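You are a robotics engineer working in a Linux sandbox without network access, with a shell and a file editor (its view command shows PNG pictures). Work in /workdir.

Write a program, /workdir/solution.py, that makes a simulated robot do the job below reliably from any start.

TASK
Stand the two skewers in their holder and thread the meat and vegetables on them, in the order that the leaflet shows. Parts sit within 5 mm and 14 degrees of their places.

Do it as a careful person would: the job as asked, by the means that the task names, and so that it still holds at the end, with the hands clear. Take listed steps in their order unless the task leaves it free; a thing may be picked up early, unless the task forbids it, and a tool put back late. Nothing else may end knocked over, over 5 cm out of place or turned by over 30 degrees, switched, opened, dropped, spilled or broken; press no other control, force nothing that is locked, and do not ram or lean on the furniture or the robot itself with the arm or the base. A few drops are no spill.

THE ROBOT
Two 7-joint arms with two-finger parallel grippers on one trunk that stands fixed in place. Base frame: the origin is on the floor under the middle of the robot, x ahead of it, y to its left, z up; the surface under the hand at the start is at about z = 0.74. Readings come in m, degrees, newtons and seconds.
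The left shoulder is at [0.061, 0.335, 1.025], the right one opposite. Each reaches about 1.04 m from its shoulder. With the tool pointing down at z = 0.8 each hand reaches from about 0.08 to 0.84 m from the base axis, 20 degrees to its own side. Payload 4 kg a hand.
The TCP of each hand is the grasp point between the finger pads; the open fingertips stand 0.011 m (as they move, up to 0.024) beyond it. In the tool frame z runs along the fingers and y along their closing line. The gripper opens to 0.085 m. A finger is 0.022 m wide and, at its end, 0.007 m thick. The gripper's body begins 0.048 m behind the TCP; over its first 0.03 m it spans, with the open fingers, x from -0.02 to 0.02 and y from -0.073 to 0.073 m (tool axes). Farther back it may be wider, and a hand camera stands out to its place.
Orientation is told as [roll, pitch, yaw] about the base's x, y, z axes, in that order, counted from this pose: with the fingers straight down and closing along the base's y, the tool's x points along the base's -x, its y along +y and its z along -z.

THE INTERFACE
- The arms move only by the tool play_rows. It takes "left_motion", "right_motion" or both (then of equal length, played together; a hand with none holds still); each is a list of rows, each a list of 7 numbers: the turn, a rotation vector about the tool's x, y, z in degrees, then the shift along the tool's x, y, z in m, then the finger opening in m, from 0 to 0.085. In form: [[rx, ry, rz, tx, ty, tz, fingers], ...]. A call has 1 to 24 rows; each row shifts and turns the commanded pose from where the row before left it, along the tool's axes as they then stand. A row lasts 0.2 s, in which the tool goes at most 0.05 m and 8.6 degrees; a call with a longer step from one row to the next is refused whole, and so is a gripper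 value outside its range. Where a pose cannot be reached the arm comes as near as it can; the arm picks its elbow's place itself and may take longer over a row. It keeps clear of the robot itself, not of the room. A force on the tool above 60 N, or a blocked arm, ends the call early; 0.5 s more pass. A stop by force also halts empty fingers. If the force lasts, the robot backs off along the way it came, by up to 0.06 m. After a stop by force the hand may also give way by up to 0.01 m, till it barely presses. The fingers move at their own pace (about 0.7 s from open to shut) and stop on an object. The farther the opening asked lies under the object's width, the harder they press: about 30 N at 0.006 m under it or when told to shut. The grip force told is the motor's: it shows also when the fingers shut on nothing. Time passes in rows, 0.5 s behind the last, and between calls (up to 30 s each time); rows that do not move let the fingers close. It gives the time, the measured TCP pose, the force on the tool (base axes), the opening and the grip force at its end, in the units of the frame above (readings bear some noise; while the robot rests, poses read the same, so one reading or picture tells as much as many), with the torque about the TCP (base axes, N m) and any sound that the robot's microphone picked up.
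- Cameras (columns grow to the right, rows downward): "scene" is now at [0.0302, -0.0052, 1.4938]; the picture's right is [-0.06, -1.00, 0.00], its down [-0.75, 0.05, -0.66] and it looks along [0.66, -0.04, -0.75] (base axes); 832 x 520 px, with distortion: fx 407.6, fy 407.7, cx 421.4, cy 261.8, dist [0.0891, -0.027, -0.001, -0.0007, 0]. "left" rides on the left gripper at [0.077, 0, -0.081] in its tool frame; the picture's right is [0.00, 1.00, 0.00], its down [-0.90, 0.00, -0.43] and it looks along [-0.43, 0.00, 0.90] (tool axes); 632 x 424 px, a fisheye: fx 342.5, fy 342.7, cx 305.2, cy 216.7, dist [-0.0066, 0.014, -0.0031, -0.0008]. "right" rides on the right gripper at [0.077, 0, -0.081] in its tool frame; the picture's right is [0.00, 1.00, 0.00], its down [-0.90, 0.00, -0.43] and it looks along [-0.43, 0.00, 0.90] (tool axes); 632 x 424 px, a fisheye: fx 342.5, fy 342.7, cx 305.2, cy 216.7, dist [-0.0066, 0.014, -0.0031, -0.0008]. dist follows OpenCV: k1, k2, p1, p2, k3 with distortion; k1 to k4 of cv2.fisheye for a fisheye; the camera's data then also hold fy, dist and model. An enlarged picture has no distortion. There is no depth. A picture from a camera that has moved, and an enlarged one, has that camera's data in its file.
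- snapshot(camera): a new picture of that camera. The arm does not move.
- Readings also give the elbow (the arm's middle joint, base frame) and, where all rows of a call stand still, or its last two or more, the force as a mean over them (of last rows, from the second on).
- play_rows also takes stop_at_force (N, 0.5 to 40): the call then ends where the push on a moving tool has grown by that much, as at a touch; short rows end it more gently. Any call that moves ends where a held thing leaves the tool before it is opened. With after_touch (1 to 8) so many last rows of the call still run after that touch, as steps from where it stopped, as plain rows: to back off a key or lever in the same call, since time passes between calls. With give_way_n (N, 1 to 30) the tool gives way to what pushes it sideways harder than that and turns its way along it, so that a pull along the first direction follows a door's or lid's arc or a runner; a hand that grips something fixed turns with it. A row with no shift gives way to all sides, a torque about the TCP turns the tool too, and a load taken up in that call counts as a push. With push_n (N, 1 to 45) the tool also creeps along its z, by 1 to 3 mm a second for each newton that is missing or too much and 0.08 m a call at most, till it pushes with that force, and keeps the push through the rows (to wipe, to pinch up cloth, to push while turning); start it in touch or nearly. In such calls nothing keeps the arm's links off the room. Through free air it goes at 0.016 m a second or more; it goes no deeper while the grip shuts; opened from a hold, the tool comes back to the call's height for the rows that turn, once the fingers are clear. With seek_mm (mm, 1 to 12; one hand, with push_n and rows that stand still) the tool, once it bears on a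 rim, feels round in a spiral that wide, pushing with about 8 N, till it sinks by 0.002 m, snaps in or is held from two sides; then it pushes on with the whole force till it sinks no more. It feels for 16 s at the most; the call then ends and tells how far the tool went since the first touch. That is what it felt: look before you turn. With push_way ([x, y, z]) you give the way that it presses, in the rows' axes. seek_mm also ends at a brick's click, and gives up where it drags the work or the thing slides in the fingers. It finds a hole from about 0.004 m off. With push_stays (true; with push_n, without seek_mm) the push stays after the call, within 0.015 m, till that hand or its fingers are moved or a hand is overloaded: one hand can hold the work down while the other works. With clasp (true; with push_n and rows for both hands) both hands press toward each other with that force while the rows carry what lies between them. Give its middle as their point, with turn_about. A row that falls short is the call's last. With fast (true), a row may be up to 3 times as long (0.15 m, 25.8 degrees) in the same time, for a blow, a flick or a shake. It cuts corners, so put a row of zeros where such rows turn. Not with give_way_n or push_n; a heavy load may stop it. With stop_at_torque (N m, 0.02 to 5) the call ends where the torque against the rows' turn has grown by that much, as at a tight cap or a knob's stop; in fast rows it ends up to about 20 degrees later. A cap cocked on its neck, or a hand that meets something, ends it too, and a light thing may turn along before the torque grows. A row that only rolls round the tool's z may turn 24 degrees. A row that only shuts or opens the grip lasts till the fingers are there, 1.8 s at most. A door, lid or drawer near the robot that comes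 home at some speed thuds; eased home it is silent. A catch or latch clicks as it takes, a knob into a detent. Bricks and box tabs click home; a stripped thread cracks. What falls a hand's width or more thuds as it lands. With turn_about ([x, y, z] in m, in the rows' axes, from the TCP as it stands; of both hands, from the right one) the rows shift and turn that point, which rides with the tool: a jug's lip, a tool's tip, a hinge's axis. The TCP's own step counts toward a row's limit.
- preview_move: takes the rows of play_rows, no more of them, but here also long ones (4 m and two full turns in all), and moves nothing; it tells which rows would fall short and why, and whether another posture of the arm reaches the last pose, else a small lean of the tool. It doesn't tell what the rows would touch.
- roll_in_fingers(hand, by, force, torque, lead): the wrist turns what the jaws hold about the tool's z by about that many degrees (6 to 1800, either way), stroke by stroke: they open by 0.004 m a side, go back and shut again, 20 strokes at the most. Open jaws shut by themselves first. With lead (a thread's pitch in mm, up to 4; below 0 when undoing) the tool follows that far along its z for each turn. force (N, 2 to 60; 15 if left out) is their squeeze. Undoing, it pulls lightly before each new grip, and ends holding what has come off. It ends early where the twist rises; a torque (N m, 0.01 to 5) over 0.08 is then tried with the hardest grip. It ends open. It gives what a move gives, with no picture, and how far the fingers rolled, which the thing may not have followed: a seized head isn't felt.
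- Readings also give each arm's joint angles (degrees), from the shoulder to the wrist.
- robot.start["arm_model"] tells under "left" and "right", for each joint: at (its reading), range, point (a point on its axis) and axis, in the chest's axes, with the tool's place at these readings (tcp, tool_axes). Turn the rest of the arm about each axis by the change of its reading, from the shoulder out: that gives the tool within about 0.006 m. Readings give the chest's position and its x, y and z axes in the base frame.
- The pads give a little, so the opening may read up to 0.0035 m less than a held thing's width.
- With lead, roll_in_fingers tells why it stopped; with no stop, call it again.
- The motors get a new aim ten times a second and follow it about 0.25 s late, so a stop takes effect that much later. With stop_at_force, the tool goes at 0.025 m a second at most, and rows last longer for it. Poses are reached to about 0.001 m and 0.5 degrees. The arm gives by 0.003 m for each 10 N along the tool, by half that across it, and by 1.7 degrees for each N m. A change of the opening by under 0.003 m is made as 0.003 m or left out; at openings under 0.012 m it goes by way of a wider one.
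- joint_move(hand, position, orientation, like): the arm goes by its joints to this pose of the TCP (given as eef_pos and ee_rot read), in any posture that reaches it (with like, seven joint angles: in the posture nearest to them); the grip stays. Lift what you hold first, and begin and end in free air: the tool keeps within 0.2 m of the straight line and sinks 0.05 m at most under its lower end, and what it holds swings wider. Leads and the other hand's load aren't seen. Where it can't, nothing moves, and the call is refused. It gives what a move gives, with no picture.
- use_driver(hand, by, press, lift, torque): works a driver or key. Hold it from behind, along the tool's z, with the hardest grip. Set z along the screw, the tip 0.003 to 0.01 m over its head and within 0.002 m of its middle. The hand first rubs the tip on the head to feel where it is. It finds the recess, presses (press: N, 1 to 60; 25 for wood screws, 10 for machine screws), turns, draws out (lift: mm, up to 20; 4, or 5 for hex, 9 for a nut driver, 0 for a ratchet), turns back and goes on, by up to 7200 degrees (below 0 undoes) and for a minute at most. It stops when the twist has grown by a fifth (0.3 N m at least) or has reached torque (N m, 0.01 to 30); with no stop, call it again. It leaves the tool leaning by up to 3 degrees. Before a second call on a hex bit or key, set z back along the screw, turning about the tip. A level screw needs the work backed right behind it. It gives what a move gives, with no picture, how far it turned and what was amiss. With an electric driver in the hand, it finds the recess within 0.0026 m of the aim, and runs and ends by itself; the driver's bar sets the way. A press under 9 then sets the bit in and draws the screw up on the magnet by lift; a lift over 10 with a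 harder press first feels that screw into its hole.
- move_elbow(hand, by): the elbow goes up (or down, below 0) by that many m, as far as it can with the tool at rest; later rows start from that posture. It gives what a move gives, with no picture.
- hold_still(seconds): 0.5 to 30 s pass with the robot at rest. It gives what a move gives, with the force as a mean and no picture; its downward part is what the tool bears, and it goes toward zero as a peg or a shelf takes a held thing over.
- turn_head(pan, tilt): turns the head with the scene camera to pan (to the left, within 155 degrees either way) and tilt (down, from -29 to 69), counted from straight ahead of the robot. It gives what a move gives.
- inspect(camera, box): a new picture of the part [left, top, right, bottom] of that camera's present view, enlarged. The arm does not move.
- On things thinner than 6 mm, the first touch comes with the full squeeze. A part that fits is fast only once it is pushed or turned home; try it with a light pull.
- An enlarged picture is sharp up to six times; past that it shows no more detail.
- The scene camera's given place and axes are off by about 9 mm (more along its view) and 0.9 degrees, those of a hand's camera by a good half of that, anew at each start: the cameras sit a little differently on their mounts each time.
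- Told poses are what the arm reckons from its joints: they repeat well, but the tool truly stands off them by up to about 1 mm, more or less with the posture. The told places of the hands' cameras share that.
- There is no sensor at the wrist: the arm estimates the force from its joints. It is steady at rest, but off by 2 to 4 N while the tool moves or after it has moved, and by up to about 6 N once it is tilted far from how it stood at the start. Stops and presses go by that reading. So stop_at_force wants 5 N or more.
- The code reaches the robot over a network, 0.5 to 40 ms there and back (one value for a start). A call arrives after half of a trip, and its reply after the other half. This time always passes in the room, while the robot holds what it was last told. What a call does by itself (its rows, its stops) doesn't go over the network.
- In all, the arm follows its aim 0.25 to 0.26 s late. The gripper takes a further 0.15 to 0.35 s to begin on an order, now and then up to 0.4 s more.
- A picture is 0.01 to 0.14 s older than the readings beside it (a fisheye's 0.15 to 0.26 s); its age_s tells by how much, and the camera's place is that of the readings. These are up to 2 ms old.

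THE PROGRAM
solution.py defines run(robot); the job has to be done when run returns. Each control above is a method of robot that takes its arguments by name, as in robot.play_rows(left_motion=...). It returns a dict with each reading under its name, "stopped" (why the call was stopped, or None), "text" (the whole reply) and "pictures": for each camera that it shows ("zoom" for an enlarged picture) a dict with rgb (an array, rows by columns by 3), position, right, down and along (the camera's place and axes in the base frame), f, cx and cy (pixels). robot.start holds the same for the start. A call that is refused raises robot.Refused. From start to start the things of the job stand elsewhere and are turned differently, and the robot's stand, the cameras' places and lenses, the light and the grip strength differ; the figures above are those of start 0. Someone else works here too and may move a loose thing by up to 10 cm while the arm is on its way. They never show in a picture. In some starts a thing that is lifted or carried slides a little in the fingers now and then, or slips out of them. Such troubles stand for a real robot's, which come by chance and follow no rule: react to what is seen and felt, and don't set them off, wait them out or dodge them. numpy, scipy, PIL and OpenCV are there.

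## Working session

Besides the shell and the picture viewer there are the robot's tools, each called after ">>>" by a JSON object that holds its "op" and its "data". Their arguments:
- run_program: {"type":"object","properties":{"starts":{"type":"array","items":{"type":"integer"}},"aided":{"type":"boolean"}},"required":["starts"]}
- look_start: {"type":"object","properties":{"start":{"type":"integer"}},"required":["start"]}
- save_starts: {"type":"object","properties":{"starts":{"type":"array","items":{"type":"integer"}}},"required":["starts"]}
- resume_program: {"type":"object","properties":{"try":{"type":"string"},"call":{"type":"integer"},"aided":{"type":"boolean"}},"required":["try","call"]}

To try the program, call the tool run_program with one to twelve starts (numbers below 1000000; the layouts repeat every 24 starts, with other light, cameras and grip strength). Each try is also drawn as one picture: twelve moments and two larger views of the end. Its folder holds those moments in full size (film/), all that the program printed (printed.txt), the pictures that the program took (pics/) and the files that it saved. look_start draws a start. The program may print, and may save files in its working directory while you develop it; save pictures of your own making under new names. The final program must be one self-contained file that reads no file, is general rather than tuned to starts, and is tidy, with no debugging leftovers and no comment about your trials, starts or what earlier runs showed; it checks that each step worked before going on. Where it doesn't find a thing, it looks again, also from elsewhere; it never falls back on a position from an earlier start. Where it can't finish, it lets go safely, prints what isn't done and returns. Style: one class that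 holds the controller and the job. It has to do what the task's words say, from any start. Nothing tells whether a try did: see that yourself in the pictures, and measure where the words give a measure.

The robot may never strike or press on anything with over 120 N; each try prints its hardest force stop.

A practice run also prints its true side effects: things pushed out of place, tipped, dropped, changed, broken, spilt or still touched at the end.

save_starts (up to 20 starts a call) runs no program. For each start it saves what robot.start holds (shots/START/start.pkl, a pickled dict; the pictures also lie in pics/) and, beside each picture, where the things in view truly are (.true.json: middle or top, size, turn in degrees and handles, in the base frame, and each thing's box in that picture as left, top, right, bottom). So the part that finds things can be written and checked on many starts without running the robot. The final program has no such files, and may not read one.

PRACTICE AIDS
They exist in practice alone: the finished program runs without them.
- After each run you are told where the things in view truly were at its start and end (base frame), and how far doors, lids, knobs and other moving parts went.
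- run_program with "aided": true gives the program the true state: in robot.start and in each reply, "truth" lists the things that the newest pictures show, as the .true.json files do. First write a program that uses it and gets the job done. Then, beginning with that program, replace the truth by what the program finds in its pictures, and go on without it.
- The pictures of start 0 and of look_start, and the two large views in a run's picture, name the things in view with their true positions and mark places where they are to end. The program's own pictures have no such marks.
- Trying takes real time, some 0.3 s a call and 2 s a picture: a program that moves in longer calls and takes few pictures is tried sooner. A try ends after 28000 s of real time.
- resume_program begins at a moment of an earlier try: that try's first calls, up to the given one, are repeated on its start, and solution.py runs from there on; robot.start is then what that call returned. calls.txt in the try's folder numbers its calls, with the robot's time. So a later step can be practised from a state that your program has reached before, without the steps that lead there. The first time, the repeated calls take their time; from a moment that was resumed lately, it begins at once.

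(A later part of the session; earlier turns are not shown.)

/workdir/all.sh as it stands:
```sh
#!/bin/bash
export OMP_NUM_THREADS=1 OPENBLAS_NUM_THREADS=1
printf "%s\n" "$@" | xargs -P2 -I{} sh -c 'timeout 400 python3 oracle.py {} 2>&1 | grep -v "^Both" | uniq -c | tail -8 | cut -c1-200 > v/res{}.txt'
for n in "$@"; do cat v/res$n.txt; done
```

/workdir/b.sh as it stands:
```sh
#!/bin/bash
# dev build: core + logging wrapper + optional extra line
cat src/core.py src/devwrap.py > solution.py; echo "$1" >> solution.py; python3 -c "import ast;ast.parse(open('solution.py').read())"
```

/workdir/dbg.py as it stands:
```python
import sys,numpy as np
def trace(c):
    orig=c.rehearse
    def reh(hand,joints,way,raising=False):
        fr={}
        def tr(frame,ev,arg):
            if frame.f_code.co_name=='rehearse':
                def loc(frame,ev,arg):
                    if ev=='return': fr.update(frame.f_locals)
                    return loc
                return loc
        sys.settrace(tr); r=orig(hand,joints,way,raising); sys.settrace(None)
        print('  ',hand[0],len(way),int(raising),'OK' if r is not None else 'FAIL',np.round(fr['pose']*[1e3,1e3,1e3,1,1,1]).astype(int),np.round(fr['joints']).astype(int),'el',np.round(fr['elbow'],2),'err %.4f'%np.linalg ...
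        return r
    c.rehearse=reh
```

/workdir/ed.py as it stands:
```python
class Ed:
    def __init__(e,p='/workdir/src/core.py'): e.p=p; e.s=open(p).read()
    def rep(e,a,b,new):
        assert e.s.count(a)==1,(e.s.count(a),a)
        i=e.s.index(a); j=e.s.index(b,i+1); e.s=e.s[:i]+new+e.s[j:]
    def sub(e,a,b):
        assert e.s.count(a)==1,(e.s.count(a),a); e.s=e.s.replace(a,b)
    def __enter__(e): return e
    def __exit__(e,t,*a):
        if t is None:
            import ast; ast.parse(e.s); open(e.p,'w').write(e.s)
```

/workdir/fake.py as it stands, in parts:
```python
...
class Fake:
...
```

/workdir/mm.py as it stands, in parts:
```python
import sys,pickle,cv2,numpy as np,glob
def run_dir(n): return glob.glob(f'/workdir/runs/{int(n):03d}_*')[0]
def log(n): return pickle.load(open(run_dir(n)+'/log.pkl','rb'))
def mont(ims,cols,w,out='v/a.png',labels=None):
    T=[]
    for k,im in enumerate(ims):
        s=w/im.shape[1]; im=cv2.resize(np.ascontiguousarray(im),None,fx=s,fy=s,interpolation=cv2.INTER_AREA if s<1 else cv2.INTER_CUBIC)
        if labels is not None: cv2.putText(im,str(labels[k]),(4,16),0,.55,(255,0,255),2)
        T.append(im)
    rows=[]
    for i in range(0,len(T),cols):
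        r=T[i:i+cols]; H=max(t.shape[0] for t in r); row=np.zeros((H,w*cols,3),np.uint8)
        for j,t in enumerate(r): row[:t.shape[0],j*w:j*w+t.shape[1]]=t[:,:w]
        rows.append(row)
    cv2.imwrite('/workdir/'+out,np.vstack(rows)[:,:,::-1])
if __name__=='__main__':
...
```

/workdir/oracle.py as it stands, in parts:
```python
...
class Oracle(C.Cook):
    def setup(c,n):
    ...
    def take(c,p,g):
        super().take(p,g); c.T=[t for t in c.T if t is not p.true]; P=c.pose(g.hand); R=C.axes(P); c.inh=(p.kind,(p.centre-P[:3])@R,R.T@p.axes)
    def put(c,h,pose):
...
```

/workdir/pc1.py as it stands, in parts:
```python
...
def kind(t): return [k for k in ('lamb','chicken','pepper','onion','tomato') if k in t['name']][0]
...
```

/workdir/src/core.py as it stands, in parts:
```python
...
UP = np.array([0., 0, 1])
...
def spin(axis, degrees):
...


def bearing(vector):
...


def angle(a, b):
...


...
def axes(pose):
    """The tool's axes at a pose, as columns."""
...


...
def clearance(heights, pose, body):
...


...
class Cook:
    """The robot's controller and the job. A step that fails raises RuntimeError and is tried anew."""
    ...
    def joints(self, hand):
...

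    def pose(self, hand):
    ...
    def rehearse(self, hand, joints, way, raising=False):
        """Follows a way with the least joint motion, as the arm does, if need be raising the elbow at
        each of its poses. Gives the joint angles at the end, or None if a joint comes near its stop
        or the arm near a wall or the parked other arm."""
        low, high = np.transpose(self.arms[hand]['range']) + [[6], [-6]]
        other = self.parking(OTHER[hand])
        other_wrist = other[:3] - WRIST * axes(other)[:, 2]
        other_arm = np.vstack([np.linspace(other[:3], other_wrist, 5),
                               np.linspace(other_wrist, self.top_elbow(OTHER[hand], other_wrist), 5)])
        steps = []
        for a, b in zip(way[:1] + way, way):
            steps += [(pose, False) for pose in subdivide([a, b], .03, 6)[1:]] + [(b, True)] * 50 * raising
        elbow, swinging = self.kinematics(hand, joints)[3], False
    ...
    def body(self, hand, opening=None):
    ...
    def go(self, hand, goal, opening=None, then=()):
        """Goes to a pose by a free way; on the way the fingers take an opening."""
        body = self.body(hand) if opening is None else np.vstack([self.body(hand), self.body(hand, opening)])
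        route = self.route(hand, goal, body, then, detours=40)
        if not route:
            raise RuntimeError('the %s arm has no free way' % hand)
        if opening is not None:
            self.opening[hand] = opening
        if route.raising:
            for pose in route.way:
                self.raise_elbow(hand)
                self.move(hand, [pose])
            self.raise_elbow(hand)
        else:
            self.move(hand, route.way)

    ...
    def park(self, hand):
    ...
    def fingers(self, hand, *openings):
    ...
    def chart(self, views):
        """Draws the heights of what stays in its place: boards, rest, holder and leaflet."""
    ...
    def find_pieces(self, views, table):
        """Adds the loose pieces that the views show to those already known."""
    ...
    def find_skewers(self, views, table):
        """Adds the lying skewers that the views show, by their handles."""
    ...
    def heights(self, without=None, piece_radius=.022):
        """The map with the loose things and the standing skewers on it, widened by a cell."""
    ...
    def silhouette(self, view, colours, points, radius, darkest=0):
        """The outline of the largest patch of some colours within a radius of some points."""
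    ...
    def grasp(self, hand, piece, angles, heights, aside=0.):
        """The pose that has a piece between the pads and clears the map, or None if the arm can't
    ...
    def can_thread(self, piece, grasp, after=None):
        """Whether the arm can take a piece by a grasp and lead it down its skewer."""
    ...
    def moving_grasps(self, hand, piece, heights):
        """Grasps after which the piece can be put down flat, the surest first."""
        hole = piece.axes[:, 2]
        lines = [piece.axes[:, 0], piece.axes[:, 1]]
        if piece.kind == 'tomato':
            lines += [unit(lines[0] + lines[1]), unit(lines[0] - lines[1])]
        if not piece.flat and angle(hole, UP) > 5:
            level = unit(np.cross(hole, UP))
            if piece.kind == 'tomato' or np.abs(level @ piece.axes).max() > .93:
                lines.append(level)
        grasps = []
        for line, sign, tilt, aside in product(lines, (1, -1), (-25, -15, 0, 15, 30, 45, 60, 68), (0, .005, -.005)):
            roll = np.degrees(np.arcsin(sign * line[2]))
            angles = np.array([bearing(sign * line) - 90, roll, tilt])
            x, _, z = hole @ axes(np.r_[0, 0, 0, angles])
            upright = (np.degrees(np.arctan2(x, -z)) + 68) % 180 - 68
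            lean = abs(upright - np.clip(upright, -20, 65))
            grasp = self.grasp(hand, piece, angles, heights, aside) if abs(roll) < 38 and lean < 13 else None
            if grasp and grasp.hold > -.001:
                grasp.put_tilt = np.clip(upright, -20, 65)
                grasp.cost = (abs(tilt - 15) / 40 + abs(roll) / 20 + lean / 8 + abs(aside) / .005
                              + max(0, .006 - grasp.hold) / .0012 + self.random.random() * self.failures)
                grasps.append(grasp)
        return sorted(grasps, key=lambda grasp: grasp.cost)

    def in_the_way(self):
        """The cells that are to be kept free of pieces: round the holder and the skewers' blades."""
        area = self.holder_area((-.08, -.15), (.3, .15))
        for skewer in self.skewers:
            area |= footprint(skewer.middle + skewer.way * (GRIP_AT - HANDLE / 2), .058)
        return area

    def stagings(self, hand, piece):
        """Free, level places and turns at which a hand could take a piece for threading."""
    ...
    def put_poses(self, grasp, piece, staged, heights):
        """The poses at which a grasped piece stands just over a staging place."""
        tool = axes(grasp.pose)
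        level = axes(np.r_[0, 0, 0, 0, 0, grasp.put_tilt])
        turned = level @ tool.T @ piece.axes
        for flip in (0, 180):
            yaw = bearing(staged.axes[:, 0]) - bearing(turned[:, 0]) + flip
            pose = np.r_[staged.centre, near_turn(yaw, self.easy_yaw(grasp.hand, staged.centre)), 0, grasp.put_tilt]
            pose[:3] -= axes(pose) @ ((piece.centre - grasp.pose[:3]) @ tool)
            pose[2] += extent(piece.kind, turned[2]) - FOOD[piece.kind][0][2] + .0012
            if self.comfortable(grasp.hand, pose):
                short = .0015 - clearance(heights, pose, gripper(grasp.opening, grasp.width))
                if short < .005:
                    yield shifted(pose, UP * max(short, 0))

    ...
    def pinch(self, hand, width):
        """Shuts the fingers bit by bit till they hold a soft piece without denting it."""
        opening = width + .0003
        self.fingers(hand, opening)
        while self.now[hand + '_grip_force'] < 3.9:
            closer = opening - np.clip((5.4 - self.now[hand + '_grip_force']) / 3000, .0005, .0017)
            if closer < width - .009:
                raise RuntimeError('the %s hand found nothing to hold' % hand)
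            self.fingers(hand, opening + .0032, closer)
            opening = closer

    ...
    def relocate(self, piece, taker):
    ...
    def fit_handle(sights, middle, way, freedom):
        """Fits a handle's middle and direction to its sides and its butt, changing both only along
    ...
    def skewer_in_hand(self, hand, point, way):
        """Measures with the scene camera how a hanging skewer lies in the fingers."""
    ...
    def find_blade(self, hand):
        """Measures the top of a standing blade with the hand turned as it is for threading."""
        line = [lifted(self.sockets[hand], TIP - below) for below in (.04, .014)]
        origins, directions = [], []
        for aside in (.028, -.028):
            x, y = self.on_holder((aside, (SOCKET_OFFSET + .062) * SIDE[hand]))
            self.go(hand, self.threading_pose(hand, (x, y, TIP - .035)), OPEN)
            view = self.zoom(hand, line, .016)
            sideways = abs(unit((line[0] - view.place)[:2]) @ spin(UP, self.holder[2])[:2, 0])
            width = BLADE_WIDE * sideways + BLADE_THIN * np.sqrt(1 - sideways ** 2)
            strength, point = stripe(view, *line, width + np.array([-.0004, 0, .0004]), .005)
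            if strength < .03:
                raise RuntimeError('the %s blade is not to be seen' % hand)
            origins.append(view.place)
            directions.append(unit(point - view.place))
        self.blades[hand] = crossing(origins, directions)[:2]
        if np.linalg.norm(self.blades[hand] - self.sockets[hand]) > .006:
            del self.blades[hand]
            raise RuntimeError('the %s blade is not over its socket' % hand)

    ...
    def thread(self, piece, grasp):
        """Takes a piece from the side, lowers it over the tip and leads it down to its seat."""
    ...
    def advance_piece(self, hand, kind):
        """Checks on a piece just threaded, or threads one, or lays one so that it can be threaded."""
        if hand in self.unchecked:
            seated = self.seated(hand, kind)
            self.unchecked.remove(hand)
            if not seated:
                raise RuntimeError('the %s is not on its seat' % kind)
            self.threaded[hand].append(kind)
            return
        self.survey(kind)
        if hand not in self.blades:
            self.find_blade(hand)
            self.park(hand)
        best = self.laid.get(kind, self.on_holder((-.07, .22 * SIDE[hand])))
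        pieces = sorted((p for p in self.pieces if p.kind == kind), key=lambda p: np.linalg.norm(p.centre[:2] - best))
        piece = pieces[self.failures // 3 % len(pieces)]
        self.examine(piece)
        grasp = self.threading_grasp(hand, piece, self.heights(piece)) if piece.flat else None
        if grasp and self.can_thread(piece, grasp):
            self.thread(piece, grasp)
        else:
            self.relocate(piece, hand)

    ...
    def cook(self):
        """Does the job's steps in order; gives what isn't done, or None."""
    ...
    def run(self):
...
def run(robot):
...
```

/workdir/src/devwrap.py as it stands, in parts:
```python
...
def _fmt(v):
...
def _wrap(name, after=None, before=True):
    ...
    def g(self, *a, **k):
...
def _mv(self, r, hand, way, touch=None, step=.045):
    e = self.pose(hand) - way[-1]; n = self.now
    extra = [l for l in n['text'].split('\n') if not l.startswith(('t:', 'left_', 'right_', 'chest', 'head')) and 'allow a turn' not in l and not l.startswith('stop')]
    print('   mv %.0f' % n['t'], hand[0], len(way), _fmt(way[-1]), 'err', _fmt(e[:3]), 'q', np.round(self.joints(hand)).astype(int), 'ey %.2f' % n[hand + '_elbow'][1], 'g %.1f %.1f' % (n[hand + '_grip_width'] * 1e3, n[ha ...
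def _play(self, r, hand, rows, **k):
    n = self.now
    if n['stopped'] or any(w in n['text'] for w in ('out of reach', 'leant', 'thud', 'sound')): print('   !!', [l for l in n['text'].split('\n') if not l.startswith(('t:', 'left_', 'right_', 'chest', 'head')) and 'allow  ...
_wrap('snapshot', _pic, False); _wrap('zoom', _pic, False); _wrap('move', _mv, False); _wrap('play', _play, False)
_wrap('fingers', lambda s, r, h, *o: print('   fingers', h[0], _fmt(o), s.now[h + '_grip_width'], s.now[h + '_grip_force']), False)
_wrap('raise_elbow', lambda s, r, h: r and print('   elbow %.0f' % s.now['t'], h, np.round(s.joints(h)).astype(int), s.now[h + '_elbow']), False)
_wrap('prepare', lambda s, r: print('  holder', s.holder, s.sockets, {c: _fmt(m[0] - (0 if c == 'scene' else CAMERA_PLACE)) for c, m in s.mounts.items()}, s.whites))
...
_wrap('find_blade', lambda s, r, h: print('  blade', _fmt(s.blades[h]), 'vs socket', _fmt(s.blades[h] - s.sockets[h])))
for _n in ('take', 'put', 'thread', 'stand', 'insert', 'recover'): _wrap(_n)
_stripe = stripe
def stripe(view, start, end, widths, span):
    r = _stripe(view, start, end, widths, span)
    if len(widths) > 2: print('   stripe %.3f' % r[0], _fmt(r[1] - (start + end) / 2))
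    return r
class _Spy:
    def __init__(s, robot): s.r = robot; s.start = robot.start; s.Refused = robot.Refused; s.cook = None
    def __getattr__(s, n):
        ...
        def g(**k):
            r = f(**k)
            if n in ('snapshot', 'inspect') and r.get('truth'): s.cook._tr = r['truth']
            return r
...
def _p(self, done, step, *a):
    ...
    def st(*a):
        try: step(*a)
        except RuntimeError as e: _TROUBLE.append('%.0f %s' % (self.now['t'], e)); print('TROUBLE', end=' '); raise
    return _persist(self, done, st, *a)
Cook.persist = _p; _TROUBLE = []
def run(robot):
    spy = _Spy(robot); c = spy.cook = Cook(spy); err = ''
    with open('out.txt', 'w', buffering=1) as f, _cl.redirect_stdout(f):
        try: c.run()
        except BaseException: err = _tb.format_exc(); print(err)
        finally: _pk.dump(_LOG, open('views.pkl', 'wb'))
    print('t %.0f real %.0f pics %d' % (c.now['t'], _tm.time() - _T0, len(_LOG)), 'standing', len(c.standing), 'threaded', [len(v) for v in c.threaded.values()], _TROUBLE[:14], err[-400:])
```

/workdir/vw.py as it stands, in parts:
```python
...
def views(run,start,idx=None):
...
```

```bash
cd /workdir && tail -14 v/sim7.txt; cat > t3.py <<'E'
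from oracle import *
from dbg import trace
n=int(sys.argv[1])
f=Fake(n); c=Oracle(f); c.setup(n)
pm=c.plan_move
def p(piece,taker):
    try: return pm(piece,taker)
    except RuntimeError:
        print(piece.kind,piece.centre,C.bearing(piece.axes[:,0]),taker,c.holder, [(q.kind[:2],q.centre[:2]) for q in c.pieces])
        S=list(c.stagings(taker,piece)); print(len(S),[(s.centre[:2],round(s.grasp.pose[3])) for s in S[::len(S)//12+1]])
        for h in C.SIDE:
            G=c.moving_grasps(h,piece,c.heights(piece)); print(h,len(G),[(g.pose,sum(1 for s in S for _ in c.put_poses(g,piece,s,c.heights(piece)))) for g in G[:4]])
        trace(c)
        try: pm(piece,taker)
        finally: sys.exit()
c.plan_move=p; c.run()
E
for n in 2 4 6; do python3 t3.py $n | head -12 | cut -c1-700; done
```

```text
177 l 1 [ 670  230 1050  180    0   22] [ 26  28  25  74 -11  58  -2] ey 0.25
179 l 1 [673 106 845 156  25  18] [  6  50  -3  75 -36  49  36] ey 0.30
181 l 1 [643  38 845 156 -25  18] [59 54 39 77 -4 42 -7] ey 0.04
186 l 3 [731  51 820  85   0  60] [ -6  80 -25  37 -36  74 108] ey 0.38
187 l 1 [731  51 775  85   0  60] [ -5  85 -25  35 -36  73 111] ey 0.38
189 l 1 [731  51 820  85   0  60] [ -6  80 -25  37 -36  74 108] ey 0.38
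192 l 2 [ 720 -129 1013   90    0   60] [ 10  65 -25  34 -38  66  84] ey 0.27
193 l 1 [ 720 -129  987   90    0   60] [  9  66 -25  37 -38  64  87] ey 0.27
195 l 1 [ 720 -129  978   90    0   60] [  9  67 -25  38 -38  63  88] ey 0.27
196 l 1 [ 720 -129  970   90    0   60] [  9  67 -25  38 -39  62  89] ey 0.27
203 l 1 [ 720 -129  832   90    0   60] [  8  78 -27  41 -40  55 101] ey 0.28
205 l 1 [720 -59 844  90   0  60] [  1  75 -28  48 -40  57 105] ey 0.33
209 l 1 [ 670  230 1050  180    0   22] [ 33  30  38  74 -19  59   4] ey 0.22
216 r 2 [ 748 -322  925  270    0   60] [-20  87 -57  -1  -3 110  97] ey -0.48pepper [ 0.554 -0.562  0.75 ] -133.0 left [ 0.72 -0.15  0.  ] [('la', array([ 0.503, -0.005])), ('pe', array([ 0.554, -0.562])), ('ch', array([0.835, 0.114])), ('to', array([ 0.71, -0.37]))]
322 [(array([0.65, 0.07]), 110), (array([0.63, 0.09]), 160), (array([0.61, 0.09]), 85), (array([0.65, 0.13]), 135), (array([0.69, 0.13]), 110), (array([0.71, 0.13]), 135), (array([0.75, 0.09]), 110), (array([0.77, 0.09]), 160), (array([0.69, 0.21]), 160), (array([ 0.59, -0.35]), 110), (array([ 0.63, -0.39]), 135), (array([ 0.63, -0.43]), 110)]
left 0 []
right 0 []
onion [ 0.636 -0.51   0.749] 106.0 left [ 0.72 -0.1   0.  ] [('on', array([ 0.636, -0.51 ])), ('la', array([0.628, 0.256])), ('ch', array([0.667, 0.337])), ('pe', array([ 0.701, -0.333])), ('to', array([ 0.733, -0.407])), ('ch', array([0.7  , 0.213])), ('la', array([0.59, 0.12])), ('pe', array([ 0.63, -0.32]))]
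13 [(array([ 0.59, -0.1 ]), 110), (array([ 0.57, -0.1 ]), 110), (array([ 0.59, -0.38]), 160), (array([ 0.57, -0.4 ]), 135), (array([ 0.57, -0.42]), 135), (array([ 0.59, -0.44]), 135), (array([ 0.57, -0.44]), 135)]
left 0 []
right 0 []
pepper [ 0.551 -0.41   0.75 ] -138.0 left [ 0.72 -0.1   0.  ] [('la', array([0.714, 0.244])), ('pe', array([ 0.551, -0.41 ])), ('ch', array([0.639, 0.123])), ('to', array([ 0.782, -0.544]))]
115 [(array([0.59, 0.16]), 135), (array([0.63, 0.2 ]), 160), (array([0.57, 0.18]), 110), (array([0.55, 0.16]), 85), (array([0.55, 0.04]), 110), (array([0.55, 0.24]), 135), (array([ 0.63, -0.26]), 160), (array([ 0.65, -0.36]), 135), (array([ 0.61, -0.36]), 160), (array([ 0.67, -0.38]), 110), (array([ 0.63, -0.4 ]), 135), (array([ 0.61, -0.42]), 135)]
left 0 []
right 0 []
```

```bash
cd /workdir && python3 - <<'E'
from ed import Ed
with Ed() as e:
    e.sub("for aside in (.028, -.028):","for aside in (0, -.05):")
    e.sub("np.transpose(self.arms[hand]['range']) + [[6], [-6]]","np.transpose(self.arms[hand]['range']) + [[6, 6, 6, 15, 6, 6, 6], [-6] * 7]")
    e.rep("        hole = piece.axes[:, 2]\n        lines =","    def in_the_way",'''        hole = piece.axes[:, 2]
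        grasps = []
        for askew in (0, 15, -15, 30, -30, 45):
            turned = piece.axes @ spin(UP, askew)
            for line, sign, tilt, aside in product(turned.T[:2], (1, -1), (-25, -12, 0, 15, 30, 45, 60, 68), (0, .005, -.005)):
                roll = np.degrees(np.arcsin(sign * line[2]))
                angles = np.array([bearing(sign * line) - 90, roll, tilt])
                x, _, z = hole @ axes(np.r_[0, 0, 0, angles])
                upright = (np.degrees(np.arctan2(x, -z)) + 68) % 180 - 68
                lean = abs(upright - np.clip(upright, -20, 65))
                grasp = self.grasp(hand, piece, angles, heights, aside) if abs(roll) < 38 and lean < 13 else None
                if grasp and grasp.hold > -.001:
                    square = piece.kind != 'tomato'
                    grasp.put_tilt = np.clip(upright, -20, 65)
                    grasp.turned = turned if square and askew != 45 else piece.axes
                    grasp.cost = (abs(tilt - 15) / 40 + abs(roll) / 20 + lean / 8 + abs(aside) / .005 + abs(askew) / 10 * square
                                  + max(0, .006 - grasp.hold) / .0012 + self.random.random() * self.failures)
                    grasps.append(grasp)
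        return sorted(grasps, key=lambda grasp: grasp.cost)

''')
    e.sub('''"""Grasps after which the piece can be put down flat, the surest first."""''','''"""Grasps after which the piece can be put down flat, the surest first. A square piece that is
        taken askew turns flat against the pads."""''')
    e.sub("turned = level @ tool.T @ piece.axes","turned = level @ tool.T @ grasp.turned")
    e.sub("if closer < width - .009:","if closer < width - .012:")
with Ed('/workdir/oracle.py') as e:
    e.sub("R.T@p.axes)","R.T@getattr(g,'turned',p.axes))")
E
time ./all.sh 2 4 6 7 17 3 12 13 14 15 16 18 20 21 22 23
```

```text
      1 2 y0 -0.15 t 638 real 24 moves 9 jm 3 hits []
      1 4 y0 -0.1 t 617 real 17 moves 8 jm 5 hits []
      1 6 y0 -0.1 t 625 real 19 moves 8 jm 4 hits []
      1 7 y0 -0.2 t 645 real 21 moves 9 jm 5 hits []
      4 the right arm has no free way
      1 17 y0 -0.2 t 743 real 26 moves 11 jm 6 hits []
      2 the right arm has no free way
      1 3 y0 -0.1 t 672 real 32 moves 9 jm 6 hits []
      1 12 y0 -0.1 t 624 real 19 moves 7 jm 6 hits []
      1 13 y0 -0.1 t 609 real 16 moves 6 jm 5 hits []
      1 14 y0 -0.1 t 658 real 19 moves 9 jm 4 hits []
      1 15 y0 -0.05 t 716 real 25 moves 12 jm 6 hits []
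      1 16 y0 -0.1 t 619 real 20 moves 7 jm 5 hits []
      1 18 y0 -0.05 t 645 real 17 moves 7 jm 5 hits []
      1 20 y0 -0.1 t 619 real 17 moves 7 jm 6 hits []
      1 21 y0 -0.1 t 705 real 25 moves 10 jm 4 hits []
      1 22 y0 -0.1 t 699 real 22 moves 10 jm 5 hits []
      1 Not done: not threaded: {'left': ('lamb', 'onion', 'lamb', 'pepper', 'lamb'), 'right': ('chicken', 'pepper', 'chicken', 'tomato', 'chicken')}
      1 23 y0 -0.1 t 693 real 44 moves 34 jm 0 hits []
real	3m27.460s
user	6m9.564s
sys	0m0.924s
```

```bash
cd /workdir && tail -22 v/sim23.txt | cut -c1-90; cat > t4.py <<'E'
from oracle import *
from dbg import trace
n=int(sys.argv[1])
f=Fake(n); c=Oracle(f); c.setup(n)
go=c.go
def g(*a,**k):
    try: return go(*a,**k)
    except RuntimeError:
        print('\n'.join(c.log[-5:])); print(a,k, C.clearance(c.heights(),a[1],c.body(a[0])), C.clearance(c.heights(),c.pose(a[0]),c.body(a[0]))); trace(c)
        try: go(*a,**k)
        finally: sys.exit()
c.go=g; c.run()
E
for n in 3 17; do python3 t4.py $n | head -14 | cut -c1-300; done
```

```text
652 l 1 [727 120 826 175   0  15] [ 34  57  35  64 -33  52   5] ey 0.13
653 l 1 [727 120 781 175   0  15] [ 34  61  33  66 -35  48   7] ey 0.13
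655 l 1 [727 120 826 175   0  15] [ 34  57  35  64 -33  52   5] ey 0.13
657 l 1 [ 670  330 1050  180    0   22] [ 25  30  42  77 -26  60  19] ey 0.25
661 l 1 [667 179 845 162  25  18] [  6  47  10  82 -49  51  46] ey 0.31
663 l 1 [644 109 845 162 -25  18] [ 60  55  50  84 -17  40   2] ey 0.03
665 l 1 [727 120 825 175   0  15] [ 34  57  35  64 -33  52   6] ey 0.13
666 l 1 [727 120 780 175   0  15] [ 34  61  34  66 -35  48   7] ey 0.13
668 l 1 [727 120 825 175   0  15] [ 34  57  35  64 -33  52   6] ey 0.13
669 l 1 [727 120 826 175   0  15] [ 34  57  35  64 -33  53   5] ey 0.13
670 l 1 [727 120 781 175   0  15] [ 34  61  34  66 -35  48   7] ey 0.13
672 l 1 [727 120 826 175   0  15] [ 34  57  35  64 -33  53   6] ey 0.13
675 l 1 [ 670  330 1050  180    0   22] [ 25  30  42  77 -27  60  19] ey 0.25
678 l 1 [667 179 845 162  25  18] [  5  47   9  82 -48  51  46] ey 0.31
680 l 1 [644 109 845 162 -25  18] [ 60  55  49  84 -16  40   1] ey 0.03
682 l 1 [727 120 825 175   0  15] [ 34  57  34  64 -32  52   5] ey 0.14
683 l 1 [727 120 780 175   0  15] [ 34  61  33  66 -34  47   6] ey 0.13
685 l 1 [727 120 825 175   0  15] [ 34  57  34  64 -32  52   5] ey 0.14
686 l 1 [727 120 826 175   0  15] [ 34  57  34  64 -32  52   5] ey 0.14
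688 l 1 [727 120 781 175   0  15] [ 34  61  33  66 -34  47   6] ey 0.13
690 l 1 [727 120 826 175   0  15] [ 34  57  34  64 -32  52   5] ey 0.14
692 l 1 [ 670  330 1050  180    0   22] [ 24  29  41  77 -26  60  18] ey 0.25
250 l 1 [720  41 872  90   0  60] [ -7  70 -23  52 136 -65 -71] ey 0.38
253 l 1 [ 709  329 1119  180    0   60] [  0  15   0 105  40   0 -40] ey 0.34
263 l 1 [ 670  330 1050  180    0   22] [ 0 26  0 76  0 56  0] ey 0.34
266 r 1 [ 661 -204  900  186   25   18] [ 23  43  -6  80  42  55 -40] ey -0.23
268 r 2 [ 683 -304  841  186  -25   18] [-34  56 -43  81   9  39   6] ey -0.53
('right', array([  0.754,  -0.259,   0.825, 182.   ,  -0.   ,  15.   ]), np.float64(0.0398), [array([  0.754,  -0.259,   0.78 , 182.   ,  -0.   ,  15.   ])]) {} -0.10470743258218651 0.05475528256781981
392 l 1 [ 720 -129  970   90    0   60] [ 17  65   2  39 116 -70 -85] ey 0.23
398 l 1 [ 720 -129  860   90    0   60] [ 16  73   0  42 113 -65 -75] ey 0.22
400 l 1 [720 -59 872  90   0  60] [ 10  69   0  49 114 -68 -70] ey 0.27
403 l 1 [ 709  329 1119  180    0   60] [  0  15   0 105  67   0 -67] ey 0.34
413 l 1 [ 670  230 1050  180    0   22] [17 28  9 74 -1 57 -9] ey 0.28
('right', array([  0.709,  -0.249,   0.929, 175.577,   0.   ,  32.008]), 0.085) {} -0.058307851547558576 0.27341776333436485
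```

```bash
cd /workdir && python3 - <<'E'
from ed import Ed
with Ed() as e:
    e.rep('        """Goes to a pose by a free way; on the way','        if route.raising:','''        """Sets the fingers, if an opening is given, and goes to a pose by a free way."""
        if opening is not None and abs(opening - self.opening[hand]) > .0005:
            self.fingers(hand, opening)
        route = self.route(hand, goal, self.body(hand), then, detours=40)
        if not route:
            raise RuntimeError('the %s arm has no free way' % hand)
''')
    e.sub("""        if grasp and self.can_thread(piece, grasp):
            self.thread(piece, grasp)
        else:
            self.relocate(piece, hand)""","""        if grasp and not self.can_thread(piece, grasp):
            self.park(hand)
            grasp = grasp if self.can_thread(piece, grasp) else None
        if grasp:
            self.thread(piece, grasp)
        else:
            self.failures += kind in self.laid and np.linalg.norm(piece.centre[:2] - self.laid[kind]) < .03
            self.relocate(piece, hand)""")
with Ed('/workdir/src/devwrap.py') as e:
    e.sub("_wrap('raise_elbow', lambda s, r, h: r and print(","_wrap('raise_elbow', lambda s, r, h: 'elbow' in s._last and print(")
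    e.sub("            r = f(**k)\n","            r = f(**k); s.cook._last = n\n")
    e.sub("for _n in ('take', 'put',","""_go = Cook.go
def _g(self, hand, goal, opening=None, then=()):
    t = _tm.time(); _go(self, hand, goal, opening, then)
_raise = Cook.raise_elbow
def _r(self, hand): self._last = ''; _raise(self, hand)
Cook.raise_elbow = _r
_wrap('untwist', lambda s, r, h: print('   untwisted %.0f' % s.now['t'], np.round(s.joints(h)).astype(int), _fmt(s.pose(h))))
_wrap('share', lambda s, r, *a: print('   share %.2f' % r), False)
for _n in ('take', 'put',""")
    e.sub("        try: step(*a)\n","""        d = {k: v for k, v in vars(self).items() if k not in ('robot', 'now', 'lenses')}; d['now'] = {k: v for k, v in self.now.items() if k != 'pictures'}
        d['lenses'] = {c: {**p, 'rgb': np.zeros(p['rgb'].shape[:2] + (0,), np.uint8)} for c, p in self.lenses.items()}; d['ground'] = None
        _STATES.append(_pk.dumps(d))
        try: step(*a)
""")
    e.sub("_TROUBLE = []","_TROUBLE = []; _STATES = []")
    e.sub("finally: _pk.dump(_LOG, open('views.pkl', 'wb'))","finally: _pk.dump(_LOG, open('views.pkl', 'wb')); _pk.dump(_STATES, open('states.pkl', 'wb'))")
    e.sub("    if len(widths) > 2: print('   stripe %.3f' % r[0], _fmt(r[1] - (start + end) / 2))","    if len(widths) > 2: print('   stripe %.3f' % r[0], _fmt(r[1] - (start + end) / 2))\n    else: _STR.append(r[0])\n    if len(_STR) == 18: print('   stripes %.2f %.2f' % (max(_STR[::2]), max(_STR[1::2]))); _STR.clear()")
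    e.sub("_stripe = stripe\n","_stripe = stripe; _STR = []\n")
    e.sub("""n['stopped'] or '', extra or '')""","""'STOP' if n['stopped'] else '')""")
    e.sub("print('   !!', [l for l","print('   !!', [l[:110] for l")
E
time ./all.sh 23 3 17 2; ./b.sh "_OPT['stop']=lambda s: len(s.threaded['right'])>=2 or s.now['t']>600 or len(_TROUBLE)>5"
```

```text
      1 23 y0 -0.1 t 745 real 20 moves 10 jm 6 hits []
      1 3 y0 -0.1 t 679 real 27 moves 9 jm 6 hits []
      1 17 y0 -0.2 t 727 real 21 moves 9 jm 6 hits []
      1 2 y0 -0.15 t 674 real 20 moves 9 jm 3 hits []
real	0m48.860s
user	1m30.335s
sys	0m0.214s
```

```bash
cd /workdir && cat > t5.py <<'E'
from vw import *
from fake import *
V=views(11,1,[17,18,34,35,37,43])
f,c=cook(1); c.holder=np.array([.7194,-.0507,.385]); c.whites={'scene':V[17].white,'left':V[34].white}
S=[V[17],V[18]]; tb=c.chart(S); c.find_pieces(S,tb); print([(p.kind[:2],p.centre[:2]) for p in c.pieces])
st=C.stripe; L=[]
C.stripe=lambda *a:(L.append(st(*a)[0]),st(*a))[1]
c.find_skewers(S,tb); print(c.skewers,np.round(L,2)); C.stripe=st
sk=c.skewers[0] if c.skewers[0].middle[0]>.58 else c.skewers[1]
ends=[sk.middle+sk.way*a for a in (-.026,.026)]
ss=[c.silhouette(V[i],('handle','chicken'),ends,.022,.55) for i in (34,35)]
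print(c.fit_handle(ss,sk.middle,sk.way,np.eye(3)))
for i,pose,point,way in ((37,[.7102,.0269,.8955,116,0,78],[0,0,.0207],[.9783,0,-.2072]),(43,[.7129,.0216,.8973,116,0,68],[0,0,.0167],[.9262,0,-.3771])):
    pose,point,way=map(np.array,(pose,point,way)); c.pose=lambda h:pose; c.zoom=lambda *a:V[i]
    fh=C.Cook.fit_handle; c.fit_handle=lambda *a:(print('fit',(fh(*a)[0]-a[1])*1e3,C.angle(fh(*a)[1],a[2])),fh(*a))[1]
    print(c.skewer_in_hand('left',point,way))
im=np.clip((c.heights()-.738)*6000,0,255).astype(np.uint8)[::-1,::-1]; cv2.imwrite('v/a.png',np.vstack([im,(tb*255).astype(np.uint8)[::-1,::-1]]))
E
python3 t5.py
```

```text
[('la', array([0.693, 0.246])), ('la', array([0.749, 0.182])), ('la', array([ 0.672, -0.036])), ('ch', array([0.631, 0.104])), ('ch', array([0.814, 0.091])), ('ch', array([0.684, 0.394])), ('pe', array([ 0.776, -0.343])), ('pe', array([ 0.6  , -0.256])), ('on', array([ 0.505, -0.186])), ('to', array([ 0.759, -0.095]))]
[namespace(middle=array([0.557, 0.034, 0.758]), way=array([ 0.012, -1.   ,  0.   ])), namespace(middle=array([0.605, 0.035, 0.758]), way=array([ 0.001, -1.   ,  0.   ]))] [0.01 0.1  0.01 0.1  0.03 0.17 0.06 0.42 0.2  0.56 0.13 0.22 0.13 0.1  0.1  0.08 0.08 0.04 0.03 0.06 0.03 0.09 0.04 0.13 0.04 0.2  0.04 0.35 0.04 0.7  0.04 0.35 0.04 0.19 0.04 0.15]
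(array([0.603, 0.027, 0.759]), array([ 0.001, -0.999,  0.033]))
fit [-0.676  1.386  0.632] 1.2855230245786038
(array([0.   , 0.   , 0.021]), array([ 0.978,  0.   , -0.207]))
fit [-0.019  0.04   0.442] 2.0906262331676597
(array([0.001, 0.   , 0.019]), array([ 0.939,  0.   , -0.343]))
```

View /workdir/v/a.png

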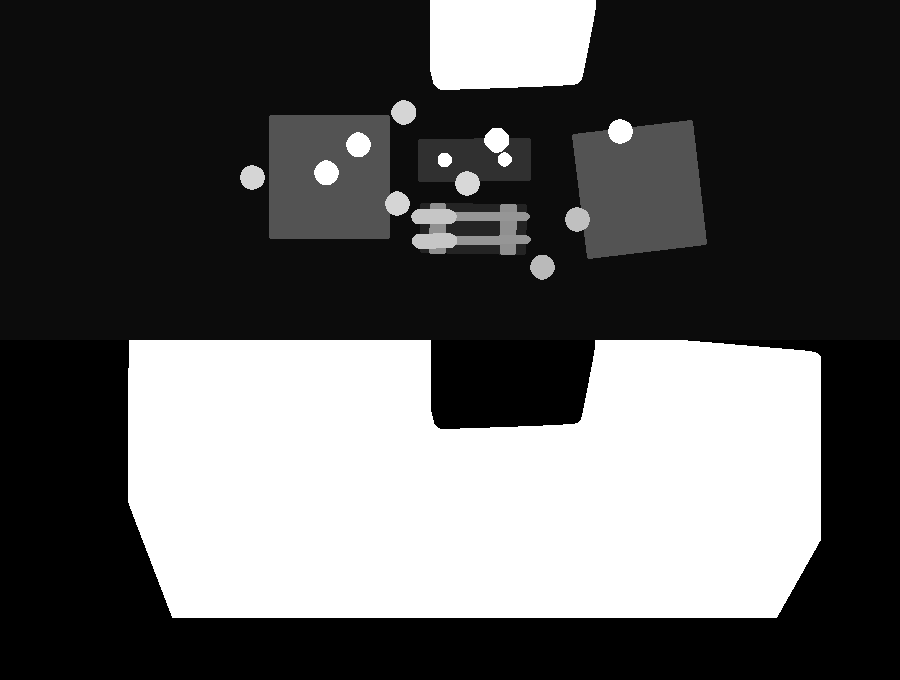

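```bash
cd /workdir && python3 - <<'E'
from ed import Ed
with Ed() as e:
    e.sub("if max(strength) > .04:","if max(strength) > .22:")
    e.sub("if strength < .05:","if strength < .4:")
    e.sub("if strength < .03:","if strength < .15:")
    e.sub("if np.linalg.norm(found - middle) < .002 and angle(direction, tool @ way) < 2:","if np.linalg.norm(found - middle) < .0022 and angle(direction, tool @ way) < 3:")
E
./b.sh "_OPT['stop']=lambda s: len(s.threaded['right'])>=2 or s.now['t']>600 or len(_TROUBLE)>5"
```

```text
(no output)
```

>>> {"op": "run_program", "data": {"starts": [0,1,7,4], "aided": true}}

```text
start 0: the program ran to its end; ended at 367 s after 240 calls; force stops 0; side effects: none; picture: runs/012_start0/film.png
truly, at the start (base frame, m): beech-handled skewer middle [0.556, -0.103, 0.759], turned 180.0 degrees; beech-handled skewer middle [0.604, -0.103, 0.759], turned -180.0 degrees; lamb cube middle [0.664, -0.113, 0.757], turned 77.0 degrees; onion chunk middle [0.549, -0.261, 0.749], turned -118.0 degrees; lamb cube middle [0.745, 0.027, 0.756], turned -131.0 degrees; pepper chunk middle [0.637, -0.422, 0.762], turned 78.0 degrees; lamb cube middle [0.75, -0.147, 0.76], turned -10.0 degrees; chicken cube middle [0.648, 0.351, 0.754], turned -158.0 degrees; pepper chunk middle [0.759, -0.373, 0.762], turned 10.0 degrees; chicken cube middle [0.694, 0.128, 0.765], turned -167.0 degrees; small tomato middle [0.662, -0.215, 0.755], turned -83.0 degrees; chicken cube middle [0.635, 0.271, 0.765], turned 111.0 degrees; blue prep board middle [0.658, -0.422, 0.746], turned -102.0 degrees; white prep board middle [0.685, 0.19, 0.746], turned -90.0 degrees
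truly, at the end (base frame, m): beech-handled skewer middle [0.72, -0.04, 0.853], turned -90.0 degrees; beech-handled skewer middle [0.604, -0.103, 0.759], turned -180.0 degrees; lamb cube middle [0.629, 0.119, 0.766], turned 109.0 degrees; onion chunk middle [0.549, -0.261, 0.749], turned -118.0 degrees; lamb cube middle [0.772, -0.28, 0.754], turned 158.0 degrees; pepper chunk middle [0.637, -0.422, 0.762], turned 78.0 degrees; lamb cube middle [0.75, 0.18, 0.766], turned -76.0 degrees; chicken cube middle [0.648, 0.351, 0.754], turned -158.0 degrees; pepper chunk middle [0.759, -0.373, 0.762], turned 10.0 degrees; chicken cube middle [0.694, 0.128, 0.765], turned -167.0 degrees; small tomato middle [0.591, -0.319, 0.766], turned -109.0 degrees; chicken cube middle [0.635, 0.271, 0.765], turned 111.0 degrees; blue prep board middle [0.658, -0.422, 0.746], turned -102.0 degrees; white prep board middle [0.685, 0.19, 0.746], turned -90.0 degrees
t 367 real 578 pics 78 standing 1 threaded [0, 0] ['154 what the left hand carried slipped out', '200 there is no way to move the chicken', '214 the lamb has moved', '235 what the right hand carried slipped out', '294 there is no way to move the chicken', '305 the lamb is not where it was', '318 the chicken has moved']

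start 1: the program ran to its end; ended at 507 s after 332 calls; force stops 0; side effects: none; picture: runs/012_start1/film.png
truly, at the start (base frame, m): beech-handled skewer middle [0.556, -0.053, 0.759], turned 180.0 degrees; beech-handled skewer middle [0.604, -0.053, 0.759], turned -180.0 degrees; lamb cube middle [0.666, -0.036, 0.757], turned -9.0 degrees; onion chunk middle [0.504, -0.185, 0.749], turned 142.0 degrees; lamb cube middle [0.75, 0.182, 0.766], turned 56.0 degrees; pepper chunk middle [0.598, -0.254, 0.755], turned -84.0 degrees; lamb cube middle [0.694, 0.245, 0.766], turned 115.0 degrees; chicken cube middle [0.685, 0.392, 0.754], turned -2.0 degrees; pepper chunk middle [0.775, -0.341, 0.762], turned -165.0 degrees; chicken cube middle [0.815, 0.091, 0.754], turned 75.0 degrees; small tomato middle [0.757, -0.095, 0.76], turned -167.0 degrees; chicken cube middle [0.628, 0.103, 0.758], turned 91.0 degrees; white prep board middle [0.685, 0.24, 0.746], turned -90.0 degrees
truly, at the end (base frame, m): beech-handled skewer middle [0.72, -0.11, 0.853], turned -90.0 degrees; beech-handled skewer middle [0.72, 0.01, 0.853], turned -90.0 degrees; lamb cube middle [0.72, 0.009, 0.822], turned 90.0 degrees; onion chunk middle [0.721, 0.01, 0.845], turned 88.0 degrees; lamb cube middle [0.75, 0.182, 0.766], turned 56.0 degrees; pepper chunk middle [0.72, -0.11, 0.845], turned -92.0 degrees; lamb cube middle [0.694, 0.245, 0.766], turned 115.0 degrees; chicken cube middle [0.685, 0.392, 0.754], turned -2.0 degrees; pepper chunk middle [0.775, -0.341, 0.762], turned -165.0 degrees; chicken cube middle [0.72, -0.11, 0.821], turned 87.0 degrees; small tomato middle [0.65, -0.311, 0.766], turned 69.0 degrees; chicken cube middle [0.628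, 0.103, 0.758], turned 91.0 degrees; blue prep board middle [0.661, -0.38, 0.746], turned -83.0 degrees; white prep board middle [0.685, 0.24, 0.746], turned -90.0 degrees
t 507 real 874 pics 97 standing 2 threaded [2, 2] []

start 7: the program ran to its end; ended at 619 s after 393 calls; force stops 0; side effects: none; picture: runs/012_start7/film.png
truly, at the start (base frame, m): beech-handled skewer middle [0.556, -0.203, 0.759], turned 180.0 degrees; beech-handled skewer middle [0.604, -0.203, 0.759], turned -180.0 degrees; lamb cube middle [0.734, -0.227, 0.76], turned 24.0 degrees; onion chunk middle [0.661, -0.224, 0.749], turned -92.0 degrees; lamb cube middle [0.766, -0.063, 0.754], turned -80.0 degrees; pepper chunk middle [0.535, -0.547, 0.762], turned 77.0 degrees; lamb cube middle [0.583, -0.052, 0.754], turned 90.0 degrees; chicken cube middle [0.774, -0.166, 0.756], turned -131.0 degrees; pepper chunk middle [0.571, -0.606, 0.762], turned 86.0 degrees; chicken cube middle [0.605, 0.24, 0.757], turned 5.0 degrees; small tomato middle [0.814, -0.645, 0.756], turned -42.0 degrees; chicken cube middle [0.824, 0.197, 0.758], turned -8.0 degrees; white prep board middle [0.69, 0.111, 0.746], turned -84.0 degrees; blue prep board middle [0.657, -0.519, 0.746], turned -99.0 degrees
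truly, at the end (base frame, m): beech-handled skewer middle [0.72, -0.14, 0.853], turned -90.0 degrees; beech-handled skewer middle [0.72, -0.26, 0.853], turned -90.0 degrees; lamb cube middle [0.72, -0.14, 0.822], turned 90.0 degrees; onion chunk middle [0.651, 0.02, 0.761], turned -70.0 degrees; lamb cube middle [0.732, 0.061, 0.766], turned -70.0 degrees; pepper chunk middle [0.535, -0.547, 0.762], turned 77.0 degrees; lamb cube middle [0.583, -0.052, 0.754], turned 90.0 degrees; chicken cube middle [0.72, -0.26, 0.821], turned 90.0 degrees; pepper chunk middle [0.571, -0.606, 0.762], turned 86.0 degrees; chicken cube middle [0.605, 0.24, 0.757], turned 5.0 degrees; small tomato middle [0.814, -0.645, 0.756], turned -42.0 degrees; chicken cube middle [0.824, 0.197, 0.758], turned -8.0 degrees; blue prep board middle [0.657, -0.519, 0.746], turned -99.0 degrees; white prep board middle [0.69, 0.111, 0.746], turned -84.0 degrees
t 619 real 993 pics 103 standing 2 threaded [1, 1] ['130 what the right hand carried slipped out', '370 what the left hand carried slipped out', '479 what the right hand carried slipped out']

start 4: the program ran to its end; ended at 1135 s after 735 calls; force stops 0; side effects: none; picture: runs/012_start4/film.png
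truly, at the start (base frame, m): beech-handled skewer middle [0.556, -0.103, 0.759], turned 180.0 degrees; beech-handled skewer middle [0.604, -0.103, 0.759], turned -180.0 degrees; lamb cube middle [0.669, -0.13, 0.757], turned -49.0 degrees; onion chunk middle [0.636, -0.51, 0.754], turned 106.0 degrees; lamb cube middle [0.628, 0.256, 0.766], turned 10.0 degrees; pepper chunk middle [0.744, -0.137, 0.756], turned -159.0 degrees; lamb cube middle [0.807, -0.132, 0.754], turned 76.0 degrees; chicken cube middle [0.667, 0.337, 0.765], turned 1.0 degrees; pepper chunk middle [0.701, -0.333, 0.762], turned 52.0 degrees; chicken cube middle [0.746, 0.083, 0.755], turned 11.0 degrees; small tomato middle [0.733, -0.407, 0.766], turned -123.0 degrees; chicken cube middle [0.7, 0.213, 0.765], turned 47.0 degrees; blue prep board middle [0.667, -0.378, 0.746], turned -104.0 degrees; white prep board middle [0.66, 0.219, 0.746], turned -81.0 degrees
truly, at the end (base frame, m): beech-handled skewer middle [0.72, -0.16, 0.853], turned -90.0 degrees; beech-handled skewer middle [0.72, -0.04, 0.853], turned -90.0 degrees; lamb cube middle [0.72, -0.04, 0.822], turned -90.0 degrees; onion chunk middle [0.72, -0.04, 0.845], turned 87.0 degrees; lamb cube middle [0.628, 0.256, 0.766], turned 10.0 degrees; pepper chunk middle [0.591, 0.138, 0.762], turned -119.0 degrees; lamb cube middle [0.63, -0.321, 0.766], turned 109.0 degrees; chicken cube middle [0.667, 0.337, 0.765], turned 1.0 degrees; pepper chunk middle [0.654, -0.423, 0.762], turned -168.0 degrees; chicken cube middle [0.721, -0.159, 0.821], turned -91.0 degrees; small tomato middle [0.733, -0.407, 0.766], turned -123.0 degrees; chicken cube middle [0.7, 0.213, 0.765], turned 47.0 degrees; white prep board middle [0.66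, 0.219, 0.746], turned -81.0 degrees; blue prep board middle [0.667, -0.378, 0.746], turned -104.0 degrees
t 1135 real 1862 pics 190 standing 2 threaded [2, 1] ['90 the left arm fell short: stopped in row 4 (left hand): the held thing left the tool; the commanded pose is now the measured one', '116 the right arm fell short: stopped in row 2 (right hand): the held thing left the tool; the commanded pose is now the measured one', '543 what the left hand carried slipped out', '638 the pepper has slid in the fingers', '720 what the right hand carried slipped out', '744 what the right hand carried slipped out', '812 what the right hand carried slipped out', '897 the pepper has slid in the fingers', '946 the pepper has slid in the fingers', '996 the pepper has slid in the fingers', '1029 what the right hand carried slipped out', '1104 what the right hand carried slipped out', '1131 what the right hand carried slipped out']
```

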